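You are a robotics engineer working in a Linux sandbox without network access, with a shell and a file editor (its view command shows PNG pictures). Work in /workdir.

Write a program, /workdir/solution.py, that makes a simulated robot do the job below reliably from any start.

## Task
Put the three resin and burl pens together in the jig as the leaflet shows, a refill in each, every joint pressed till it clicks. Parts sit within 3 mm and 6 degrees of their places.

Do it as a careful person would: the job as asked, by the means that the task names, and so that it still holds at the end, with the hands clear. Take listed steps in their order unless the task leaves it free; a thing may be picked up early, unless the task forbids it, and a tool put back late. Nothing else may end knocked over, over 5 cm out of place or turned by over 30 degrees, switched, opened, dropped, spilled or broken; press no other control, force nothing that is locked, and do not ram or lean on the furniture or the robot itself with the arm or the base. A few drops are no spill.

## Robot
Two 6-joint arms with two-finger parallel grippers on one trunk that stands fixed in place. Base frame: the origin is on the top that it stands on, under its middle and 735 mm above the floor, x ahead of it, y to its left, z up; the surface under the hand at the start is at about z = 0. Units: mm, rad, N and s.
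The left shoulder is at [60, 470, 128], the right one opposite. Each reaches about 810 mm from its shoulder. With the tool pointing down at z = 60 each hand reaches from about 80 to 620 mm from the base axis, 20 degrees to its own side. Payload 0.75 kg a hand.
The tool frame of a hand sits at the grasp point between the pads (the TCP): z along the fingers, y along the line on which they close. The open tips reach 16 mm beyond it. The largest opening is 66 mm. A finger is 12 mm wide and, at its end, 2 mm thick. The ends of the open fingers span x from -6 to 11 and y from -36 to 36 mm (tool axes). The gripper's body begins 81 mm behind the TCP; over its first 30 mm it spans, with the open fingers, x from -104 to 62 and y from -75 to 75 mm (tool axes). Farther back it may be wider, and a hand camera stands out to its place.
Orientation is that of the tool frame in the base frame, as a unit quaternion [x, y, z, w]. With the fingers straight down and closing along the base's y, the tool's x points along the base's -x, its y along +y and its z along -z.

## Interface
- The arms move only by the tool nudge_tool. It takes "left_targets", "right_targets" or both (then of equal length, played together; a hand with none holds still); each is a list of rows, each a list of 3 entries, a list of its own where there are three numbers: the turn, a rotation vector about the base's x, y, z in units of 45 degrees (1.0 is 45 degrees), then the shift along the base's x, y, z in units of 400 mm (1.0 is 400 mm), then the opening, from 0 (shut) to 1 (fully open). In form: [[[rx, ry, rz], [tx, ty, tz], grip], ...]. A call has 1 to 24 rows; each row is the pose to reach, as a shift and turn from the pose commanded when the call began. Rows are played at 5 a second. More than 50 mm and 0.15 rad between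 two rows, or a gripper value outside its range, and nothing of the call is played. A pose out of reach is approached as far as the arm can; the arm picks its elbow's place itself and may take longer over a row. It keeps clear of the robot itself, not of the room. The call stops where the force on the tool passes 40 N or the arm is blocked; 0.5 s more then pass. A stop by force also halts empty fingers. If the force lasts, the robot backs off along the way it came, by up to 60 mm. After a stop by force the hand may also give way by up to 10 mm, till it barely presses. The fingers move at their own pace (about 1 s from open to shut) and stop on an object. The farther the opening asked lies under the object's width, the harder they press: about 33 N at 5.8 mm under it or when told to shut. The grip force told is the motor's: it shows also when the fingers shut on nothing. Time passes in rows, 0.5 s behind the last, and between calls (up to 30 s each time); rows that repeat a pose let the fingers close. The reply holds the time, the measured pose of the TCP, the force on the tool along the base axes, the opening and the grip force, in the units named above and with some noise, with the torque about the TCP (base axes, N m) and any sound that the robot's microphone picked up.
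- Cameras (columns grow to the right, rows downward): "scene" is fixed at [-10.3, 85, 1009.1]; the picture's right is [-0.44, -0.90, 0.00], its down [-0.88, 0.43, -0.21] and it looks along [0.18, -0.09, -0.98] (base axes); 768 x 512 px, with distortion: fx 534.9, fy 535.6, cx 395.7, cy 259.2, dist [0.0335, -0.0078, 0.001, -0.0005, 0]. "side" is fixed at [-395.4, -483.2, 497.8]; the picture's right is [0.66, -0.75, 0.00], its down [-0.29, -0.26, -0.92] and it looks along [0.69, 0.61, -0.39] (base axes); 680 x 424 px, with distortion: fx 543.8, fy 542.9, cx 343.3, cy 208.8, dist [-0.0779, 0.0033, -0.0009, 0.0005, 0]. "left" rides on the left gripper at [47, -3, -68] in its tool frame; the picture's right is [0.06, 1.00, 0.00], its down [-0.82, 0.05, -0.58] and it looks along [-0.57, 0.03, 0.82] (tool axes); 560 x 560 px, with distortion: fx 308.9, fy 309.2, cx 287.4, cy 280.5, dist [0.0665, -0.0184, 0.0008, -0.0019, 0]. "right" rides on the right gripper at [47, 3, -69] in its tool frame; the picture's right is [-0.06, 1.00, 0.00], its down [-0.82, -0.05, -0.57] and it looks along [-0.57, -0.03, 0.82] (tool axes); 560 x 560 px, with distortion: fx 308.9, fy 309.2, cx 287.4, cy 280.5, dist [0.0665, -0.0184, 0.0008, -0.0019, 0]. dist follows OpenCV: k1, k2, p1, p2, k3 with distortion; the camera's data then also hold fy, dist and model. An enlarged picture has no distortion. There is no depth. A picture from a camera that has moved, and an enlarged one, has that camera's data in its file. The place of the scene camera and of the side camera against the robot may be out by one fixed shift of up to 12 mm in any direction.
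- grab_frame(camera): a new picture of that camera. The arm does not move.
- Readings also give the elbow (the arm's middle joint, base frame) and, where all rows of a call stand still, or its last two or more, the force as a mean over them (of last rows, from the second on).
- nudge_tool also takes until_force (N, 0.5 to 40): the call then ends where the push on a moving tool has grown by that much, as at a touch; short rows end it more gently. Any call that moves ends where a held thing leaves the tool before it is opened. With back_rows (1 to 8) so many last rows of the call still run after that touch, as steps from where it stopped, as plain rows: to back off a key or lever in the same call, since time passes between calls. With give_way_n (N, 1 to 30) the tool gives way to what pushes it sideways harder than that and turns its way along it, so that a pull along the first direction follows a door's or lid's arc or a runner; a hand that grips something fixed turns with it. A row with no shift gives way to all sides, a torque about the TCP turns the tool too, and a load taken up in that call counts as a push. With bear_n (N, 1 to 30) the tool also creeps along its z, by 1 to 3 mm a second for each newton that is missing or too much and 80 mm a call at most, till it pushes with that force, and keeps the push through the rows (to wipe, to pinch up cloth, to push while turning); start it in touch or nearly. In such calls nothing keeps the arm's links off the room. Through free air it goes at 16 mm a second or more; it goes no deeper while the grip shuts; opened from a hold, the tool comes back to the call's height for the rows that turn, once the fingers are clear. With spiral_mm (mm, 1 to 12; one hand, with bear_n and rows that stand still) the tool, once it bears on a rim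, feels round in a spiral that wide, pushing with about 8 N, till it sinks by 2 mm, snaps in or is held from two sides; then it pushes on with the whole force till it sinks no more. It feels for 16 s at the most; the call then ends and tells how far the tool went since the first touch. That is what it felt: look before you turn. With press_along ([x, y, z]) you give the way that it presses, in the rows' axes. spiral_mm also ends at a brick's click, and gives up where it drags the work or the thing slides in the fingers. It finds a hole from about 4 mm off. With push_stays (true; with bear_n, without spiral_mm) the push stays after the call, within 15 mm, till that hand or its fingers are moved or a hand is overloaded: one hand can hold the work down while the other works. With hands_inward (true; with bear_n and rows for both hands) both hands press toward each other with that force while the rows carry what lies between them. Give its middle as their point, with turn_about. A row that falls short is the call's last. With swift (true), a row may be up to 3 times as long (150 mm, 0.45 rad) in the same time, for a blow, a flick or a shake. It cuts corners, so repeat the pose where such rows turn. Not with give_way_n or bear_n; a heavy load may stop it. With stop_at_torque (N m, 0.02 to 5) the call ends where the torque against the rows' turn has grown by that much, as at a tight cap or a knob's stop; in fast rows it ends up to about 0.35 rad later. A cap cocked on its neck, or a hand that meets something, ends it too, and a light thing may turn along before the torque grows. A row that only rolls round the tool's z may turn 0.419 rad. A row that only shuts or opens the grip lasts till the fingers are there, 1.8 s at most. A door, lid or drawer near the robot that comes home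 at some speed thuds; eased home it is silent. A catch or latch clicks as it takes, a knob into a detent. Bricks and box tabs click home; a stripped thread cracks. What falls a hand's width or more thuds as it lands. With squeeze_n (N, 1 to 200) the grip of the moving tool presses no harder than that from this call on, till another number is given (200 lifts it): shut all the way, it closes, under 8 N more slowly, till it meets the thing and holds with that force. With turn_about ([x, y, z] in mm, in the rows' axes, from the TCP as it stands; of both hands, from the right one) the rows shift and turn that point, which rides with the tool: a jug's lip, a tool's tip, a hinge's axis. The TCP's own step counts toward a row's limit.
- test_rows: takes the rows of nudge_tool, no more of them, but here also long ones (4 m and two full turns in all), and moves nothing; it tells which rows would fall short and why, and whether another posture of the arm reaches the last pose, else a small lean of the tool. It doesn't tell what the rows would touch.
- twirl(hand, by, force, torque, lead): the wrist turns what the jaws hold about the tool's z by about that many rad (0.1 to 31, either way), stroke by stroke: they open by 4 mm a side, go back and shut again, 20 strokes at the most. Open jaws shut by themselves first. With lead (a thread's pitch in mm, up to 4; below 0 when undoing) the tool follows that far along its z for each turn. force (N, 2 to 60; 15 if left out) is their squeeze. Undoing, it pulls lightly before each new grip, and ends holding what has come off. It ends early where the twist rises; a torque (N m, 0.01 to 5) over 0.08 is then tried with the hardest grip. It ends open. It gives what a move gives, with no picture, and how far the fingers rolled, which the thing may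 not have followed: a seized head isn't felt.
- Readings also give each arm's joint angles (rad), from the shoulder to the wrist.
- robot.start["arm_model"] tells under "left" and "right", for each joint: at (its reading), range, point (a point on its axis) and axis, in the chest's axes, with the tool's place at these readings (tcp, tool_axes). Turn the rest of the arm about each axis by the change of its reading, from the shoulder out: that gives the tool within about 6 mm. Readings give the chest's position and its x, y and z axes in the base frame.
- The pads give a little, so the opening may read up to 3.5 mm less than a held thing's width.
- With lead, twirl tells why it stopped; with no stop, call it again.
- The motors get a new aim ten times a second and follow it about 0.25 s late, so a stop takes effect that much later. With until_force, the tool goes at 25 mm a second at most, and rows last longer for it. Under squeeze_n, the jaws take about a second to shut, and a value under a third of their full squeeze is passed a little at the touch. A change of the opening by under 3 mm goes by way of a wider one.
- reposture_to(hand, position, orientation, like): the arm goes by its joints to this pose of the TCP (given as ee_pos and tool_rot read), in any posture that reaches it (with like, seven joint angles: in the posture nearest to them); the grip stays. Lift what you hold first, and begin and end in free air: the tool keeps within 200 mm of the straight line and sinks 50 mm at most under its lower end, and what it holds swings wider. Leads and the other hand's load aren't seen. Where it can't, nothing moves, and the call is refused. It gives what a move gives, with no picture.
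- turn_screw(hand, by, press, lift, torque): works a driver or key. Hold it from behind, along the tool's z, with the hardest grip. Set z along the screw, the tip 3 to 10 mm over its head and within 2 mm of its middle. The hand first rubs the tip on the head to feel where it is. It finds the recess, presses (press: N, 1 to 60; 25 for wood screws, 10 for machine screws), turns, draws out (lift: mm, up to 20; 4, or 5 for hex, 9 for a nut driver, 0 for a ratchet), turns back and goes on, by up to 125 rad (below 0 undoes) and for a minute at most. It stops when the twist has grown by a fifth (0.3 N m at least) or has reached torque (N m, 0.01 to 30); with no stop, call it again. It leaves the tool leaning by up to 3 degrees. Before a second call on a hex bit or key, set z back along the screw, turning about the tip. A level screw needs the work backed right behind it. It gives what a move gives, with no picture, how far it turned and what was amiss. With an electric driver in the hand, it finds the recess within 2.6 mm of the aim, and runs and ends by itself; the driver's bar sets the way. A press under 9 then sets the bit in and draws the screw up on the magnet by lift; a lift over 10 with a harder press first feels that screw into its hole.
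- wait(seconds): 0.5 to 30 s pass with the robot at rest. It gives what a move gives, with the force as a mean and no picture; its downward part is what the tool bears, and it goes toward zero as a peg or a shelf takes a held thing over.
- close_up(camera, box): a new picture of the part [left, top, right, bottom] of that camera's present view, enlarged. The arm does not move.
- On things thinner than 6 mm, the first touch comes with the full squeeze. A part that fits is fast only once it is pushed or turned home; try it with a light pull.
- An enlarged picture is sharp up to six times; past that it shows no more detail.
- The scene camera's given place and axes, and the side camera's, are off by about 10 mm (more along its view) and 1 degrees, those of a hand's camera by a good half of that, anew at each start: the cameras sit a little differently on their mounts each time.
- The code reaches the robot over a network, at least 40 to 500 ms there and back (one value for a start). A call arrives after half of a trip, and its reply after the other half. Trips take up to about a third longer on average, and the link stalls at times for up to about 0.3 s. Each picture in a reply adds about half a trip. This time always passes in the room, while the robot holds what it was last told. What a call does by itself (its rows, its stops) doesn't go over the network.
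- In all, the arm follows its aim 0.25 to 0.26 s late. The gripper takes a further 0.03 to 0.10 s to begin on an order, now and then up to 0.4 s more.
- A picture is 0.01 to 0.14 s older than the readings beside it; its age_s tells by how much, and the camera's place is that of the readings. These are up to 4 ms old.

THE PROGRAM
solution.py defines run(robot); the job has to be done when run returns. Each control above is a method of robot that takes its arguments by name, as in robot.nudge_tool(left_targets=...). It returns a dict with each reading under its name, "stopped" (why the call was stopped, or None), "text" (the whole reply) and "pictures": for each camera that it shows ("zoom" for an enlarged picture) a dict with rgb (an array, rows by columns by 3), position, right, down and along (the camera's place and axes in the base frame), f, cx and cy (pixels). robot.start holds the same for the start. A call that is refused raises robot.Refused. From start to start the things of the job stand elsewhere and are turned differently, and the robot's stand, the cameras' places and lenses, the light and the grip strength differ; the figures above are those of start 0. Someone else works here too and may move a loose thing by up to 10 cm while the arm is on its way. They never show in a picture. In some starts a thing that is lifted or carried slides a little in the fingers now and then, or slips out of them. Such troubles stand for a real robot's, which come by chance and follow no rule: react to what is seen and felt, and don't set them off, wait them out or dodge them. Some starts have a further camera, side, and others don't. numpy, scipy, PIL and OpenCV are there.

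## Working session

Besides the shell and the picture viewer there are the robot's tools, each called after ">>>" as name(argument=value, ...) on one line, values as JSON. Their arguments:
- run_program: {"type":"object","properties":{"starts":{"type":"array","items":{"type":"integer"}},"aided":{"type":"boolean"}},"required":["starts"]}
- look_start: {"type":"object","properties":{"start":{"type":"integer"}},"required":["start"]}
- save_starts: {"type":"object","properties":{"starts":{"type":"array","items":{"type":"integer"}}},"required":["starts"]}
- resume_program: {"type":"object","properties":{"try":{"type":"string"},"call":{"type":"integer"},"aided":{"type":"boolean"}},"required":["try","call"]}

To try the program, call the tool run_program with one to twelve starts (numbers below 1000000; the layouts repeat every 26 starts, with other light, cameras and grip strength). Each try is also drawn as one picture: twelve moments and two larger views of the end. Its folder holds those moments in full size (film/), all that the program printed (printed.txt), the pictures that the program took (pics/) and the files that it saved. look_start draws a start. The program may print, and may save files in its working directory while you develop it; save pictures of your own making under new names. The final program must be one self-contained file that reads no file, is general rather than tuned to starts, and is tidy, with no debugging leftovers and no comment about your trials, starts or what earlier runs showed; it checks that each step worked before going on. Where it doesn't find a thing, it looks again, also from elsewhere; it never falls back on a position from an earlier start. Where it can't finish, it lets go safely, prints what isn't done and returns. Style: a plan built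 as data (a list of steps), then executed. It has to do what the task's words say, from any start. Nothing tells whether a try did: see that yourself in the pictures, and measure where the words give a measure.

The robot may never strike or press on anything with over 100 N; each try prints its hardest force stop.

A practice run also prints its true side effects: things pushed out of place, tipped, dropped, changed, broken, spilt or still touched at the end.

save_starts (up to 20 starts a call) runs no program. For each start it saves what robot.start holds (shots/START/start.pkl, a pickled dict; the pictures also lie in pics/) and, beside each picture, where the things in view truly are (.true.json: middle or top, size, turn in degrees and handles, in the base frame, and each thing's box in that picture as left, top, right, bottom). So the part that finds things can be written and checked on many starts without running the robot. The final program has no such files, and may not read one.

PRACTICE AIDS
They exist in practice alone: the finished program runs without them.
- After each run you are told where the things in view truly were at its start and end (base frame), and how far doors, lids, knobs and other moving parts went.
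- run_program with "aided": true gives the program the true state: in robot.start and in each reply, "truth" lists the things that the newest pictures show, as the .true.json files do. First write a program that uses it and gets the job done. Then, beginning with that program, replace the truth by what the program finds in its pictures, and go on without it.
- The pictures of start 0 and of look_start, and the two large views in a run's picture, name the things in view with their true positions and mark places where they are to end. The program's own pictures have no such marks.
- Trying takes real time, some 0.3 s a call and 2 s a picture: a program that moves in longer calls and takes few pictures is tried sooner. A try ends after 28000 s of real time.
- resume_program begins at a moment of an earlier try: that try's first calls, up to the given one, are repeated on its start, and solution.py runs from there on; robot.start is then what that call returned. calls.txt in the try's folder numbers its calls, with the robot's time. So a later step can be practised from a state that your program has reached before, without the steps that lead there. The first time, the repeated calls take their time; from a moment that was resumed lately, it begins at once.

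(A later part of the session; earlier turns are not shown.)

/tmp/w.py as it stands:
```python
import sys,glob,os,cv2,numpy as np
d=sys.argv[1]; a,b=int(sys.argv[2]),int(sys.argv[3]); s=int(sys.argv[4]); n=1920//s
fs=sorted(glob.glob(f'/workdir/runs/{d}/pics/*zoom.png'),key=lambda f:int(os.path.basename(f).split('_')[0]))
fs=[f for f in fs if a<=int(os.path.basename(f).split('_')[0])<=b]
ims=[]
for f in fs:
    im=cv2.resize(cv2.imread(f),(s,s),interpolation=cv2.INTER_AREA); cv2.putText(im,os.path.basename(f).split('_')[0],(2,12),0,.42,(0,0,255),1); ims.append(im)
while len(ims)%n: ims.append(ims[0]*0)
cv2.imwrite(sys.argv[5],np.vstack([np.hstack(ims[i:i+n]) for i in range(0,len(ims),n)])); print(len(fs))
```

View /workdir/view/a.png

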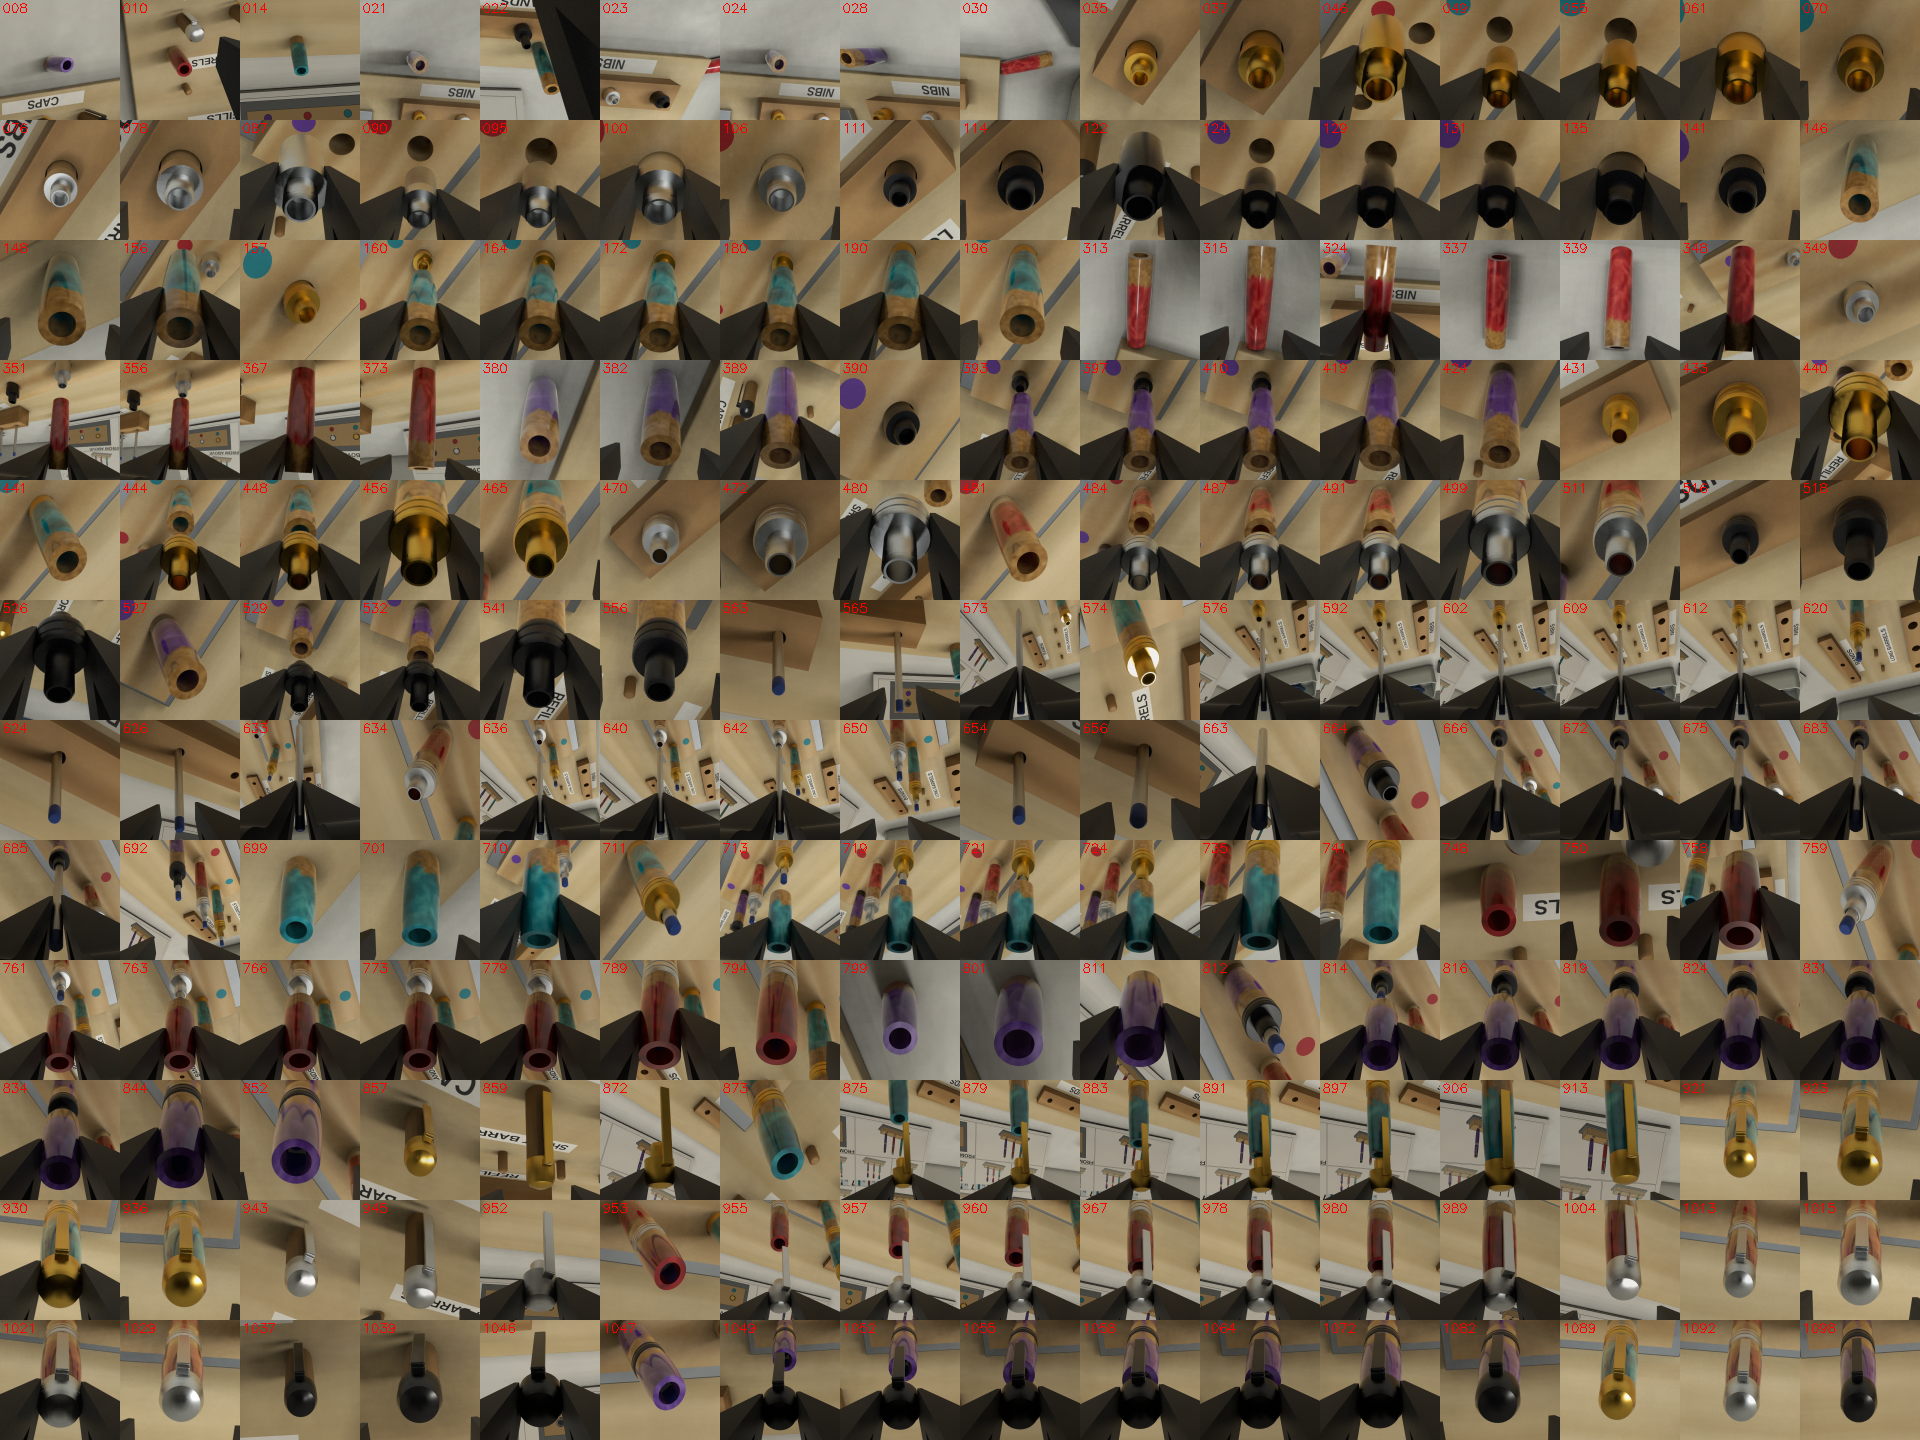

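View /workdir/view/b.png

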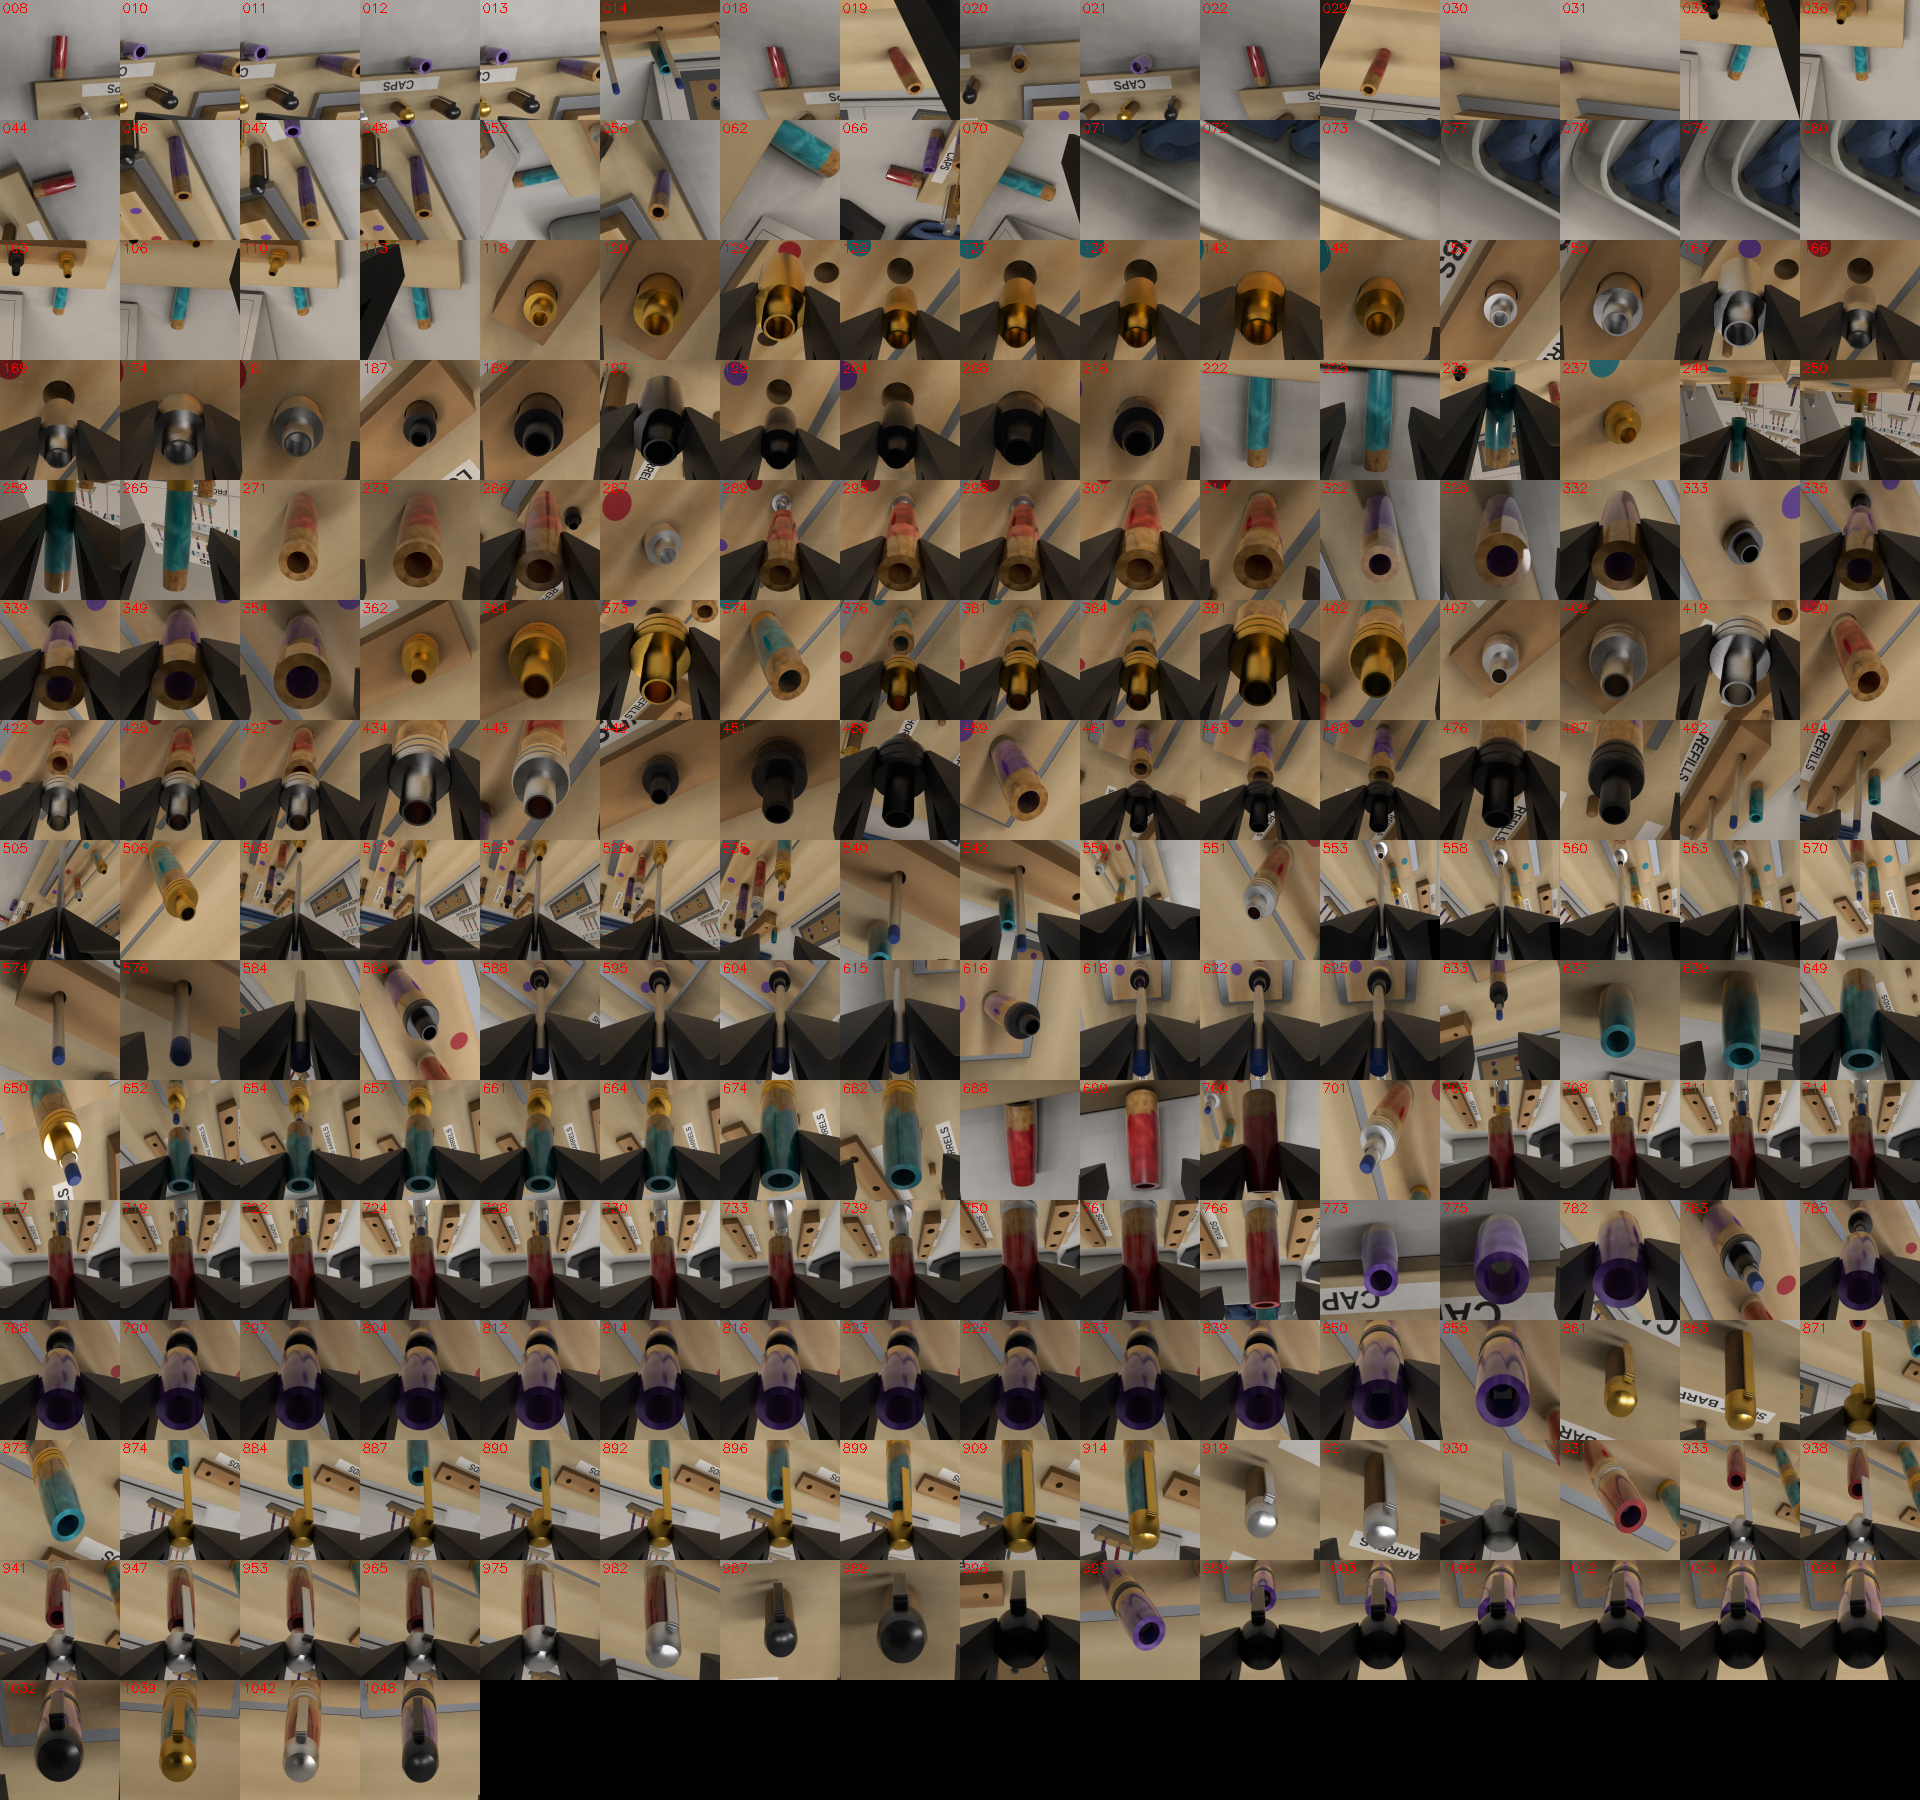

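View /workdir/view/c.png

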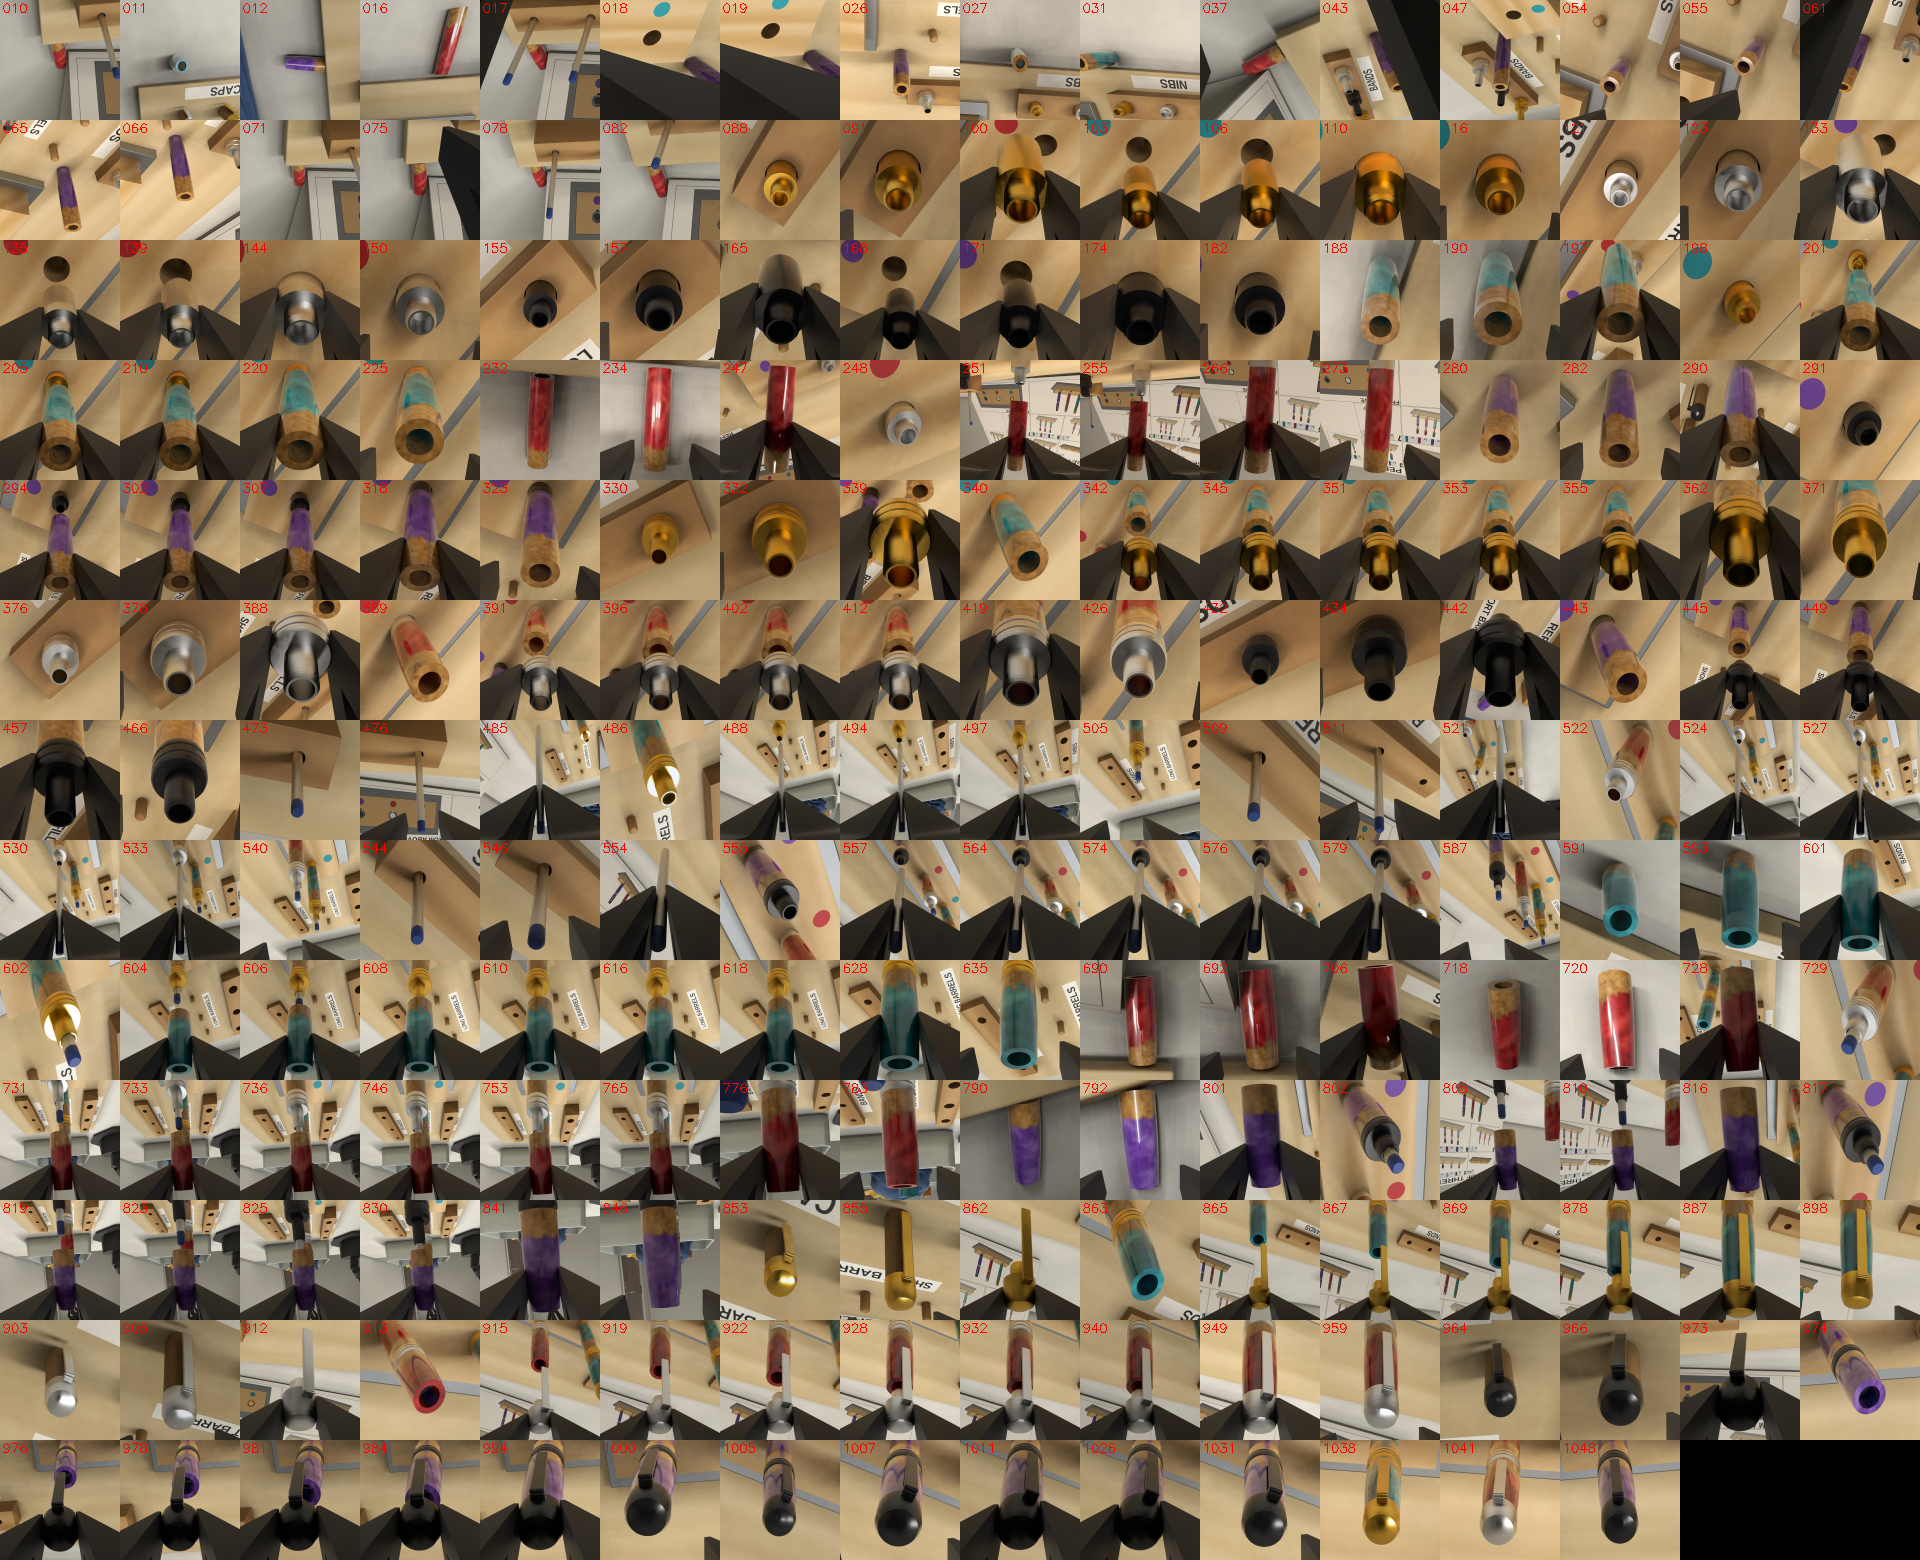

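View /workdir/view/d.png

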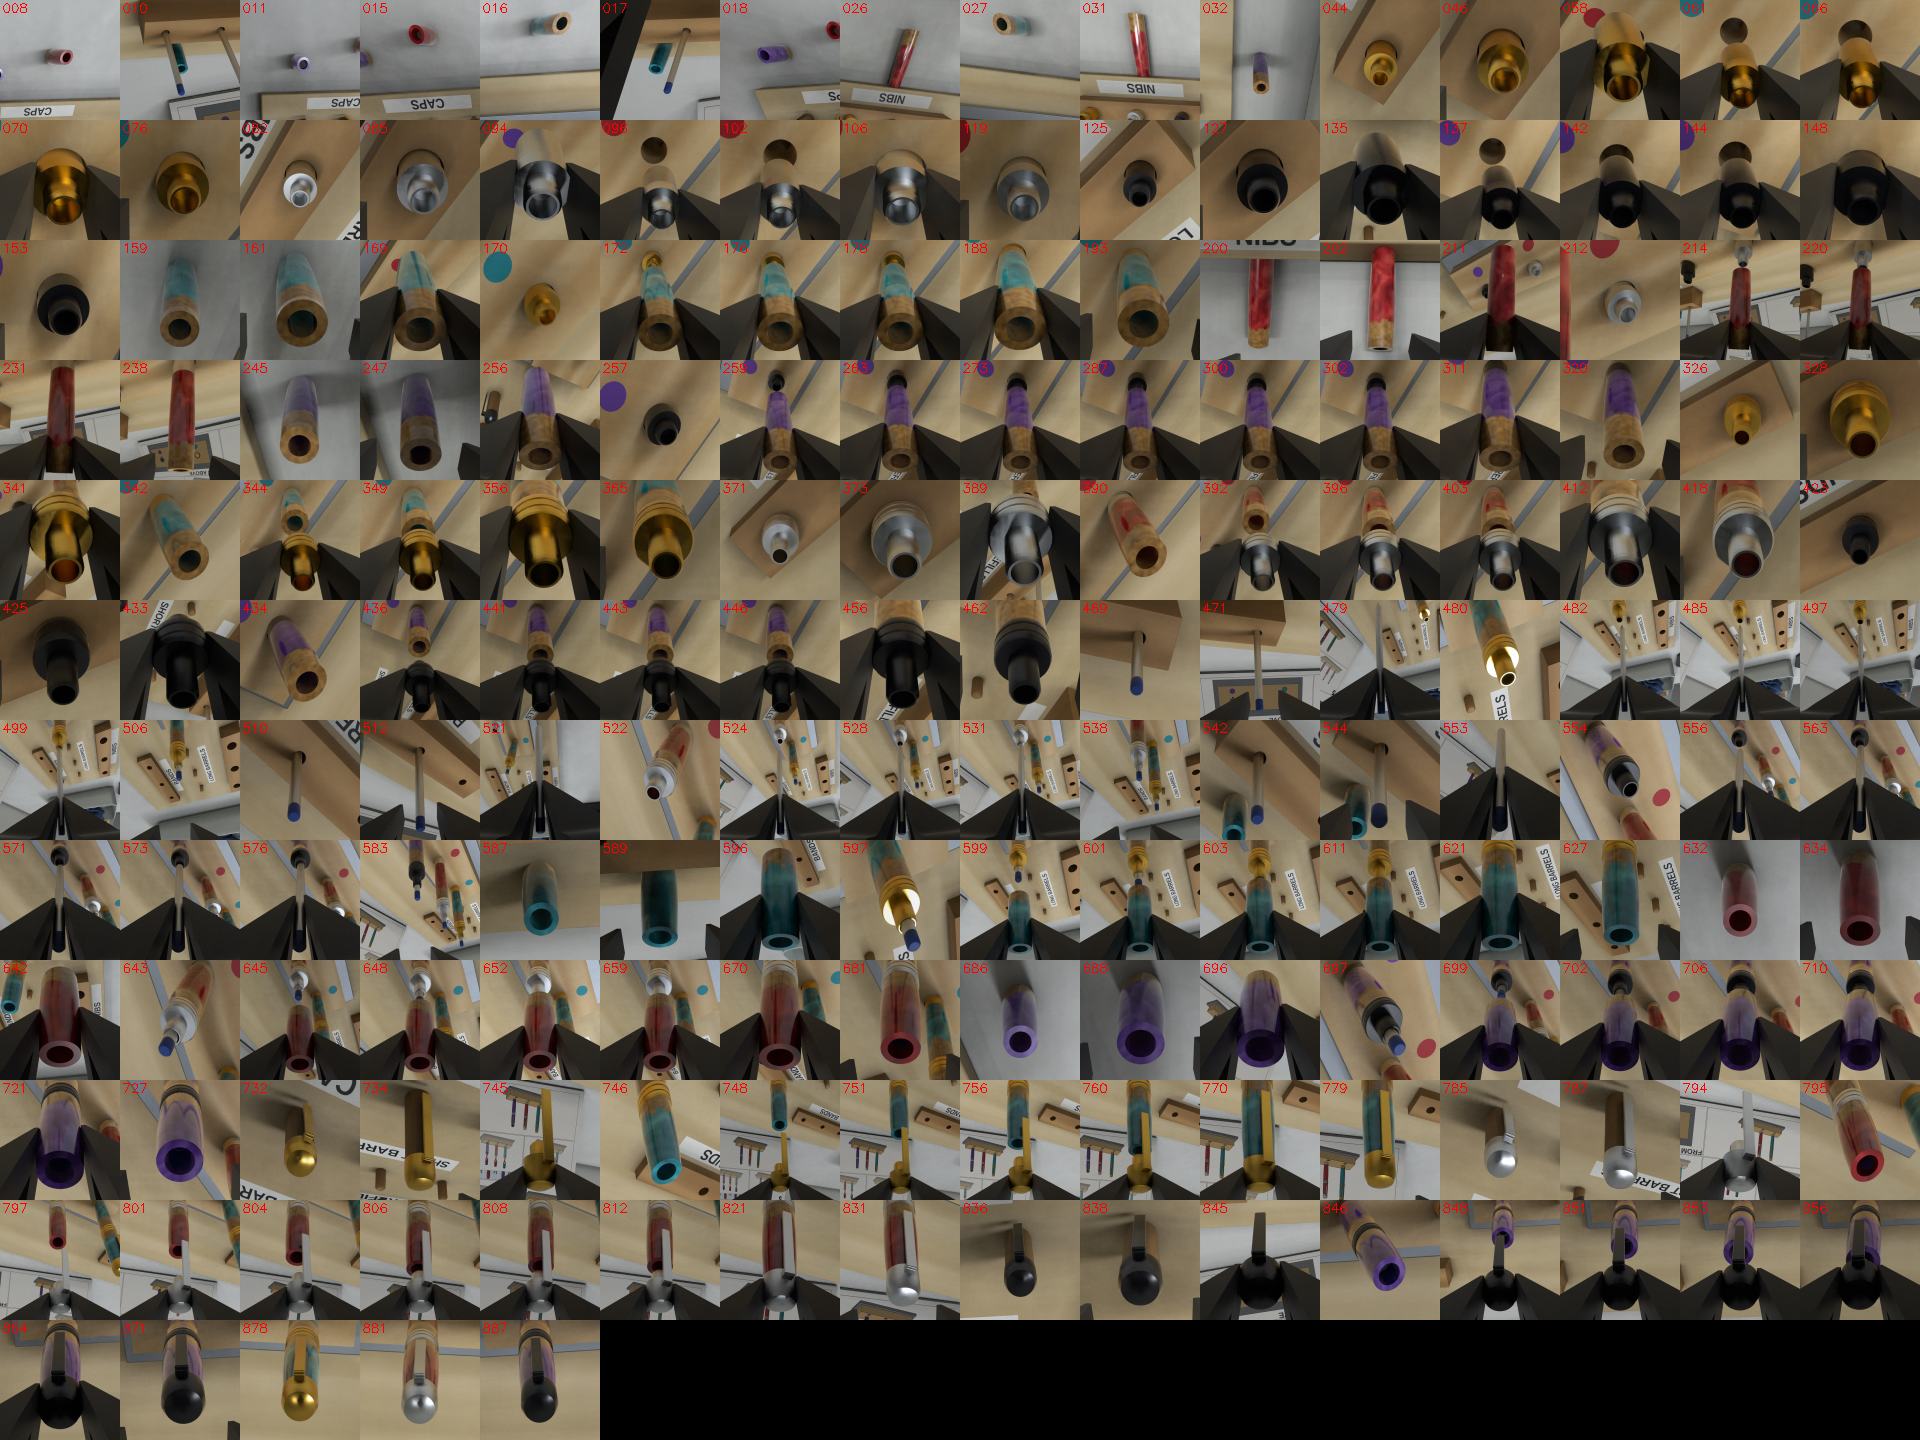

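```bash
cd /workdir && for s in 105 112 113 114 119 122 124 157; do python3 /tmp/w.py 062_start$s 0 9999 96 view/z$s.png; done; python3 - <<'E'
import cv2,numpy as np
for n,(a,b) in enumerate([(105,112),(113,114),(119,122),(124,157)]):
    A=cv2.imread(f'/workdir/view/z{a}.png');B=cv2.imread(f'/workdir/view/z{b}.png')
    cv2.imwrite(f'/workdir/view/p{n}.png',np.vstack([A,np.full((14,A.shape[1],3),255,np.uint8),B]))
E
```

```text
180
183
176
179
179
184
178
176
```

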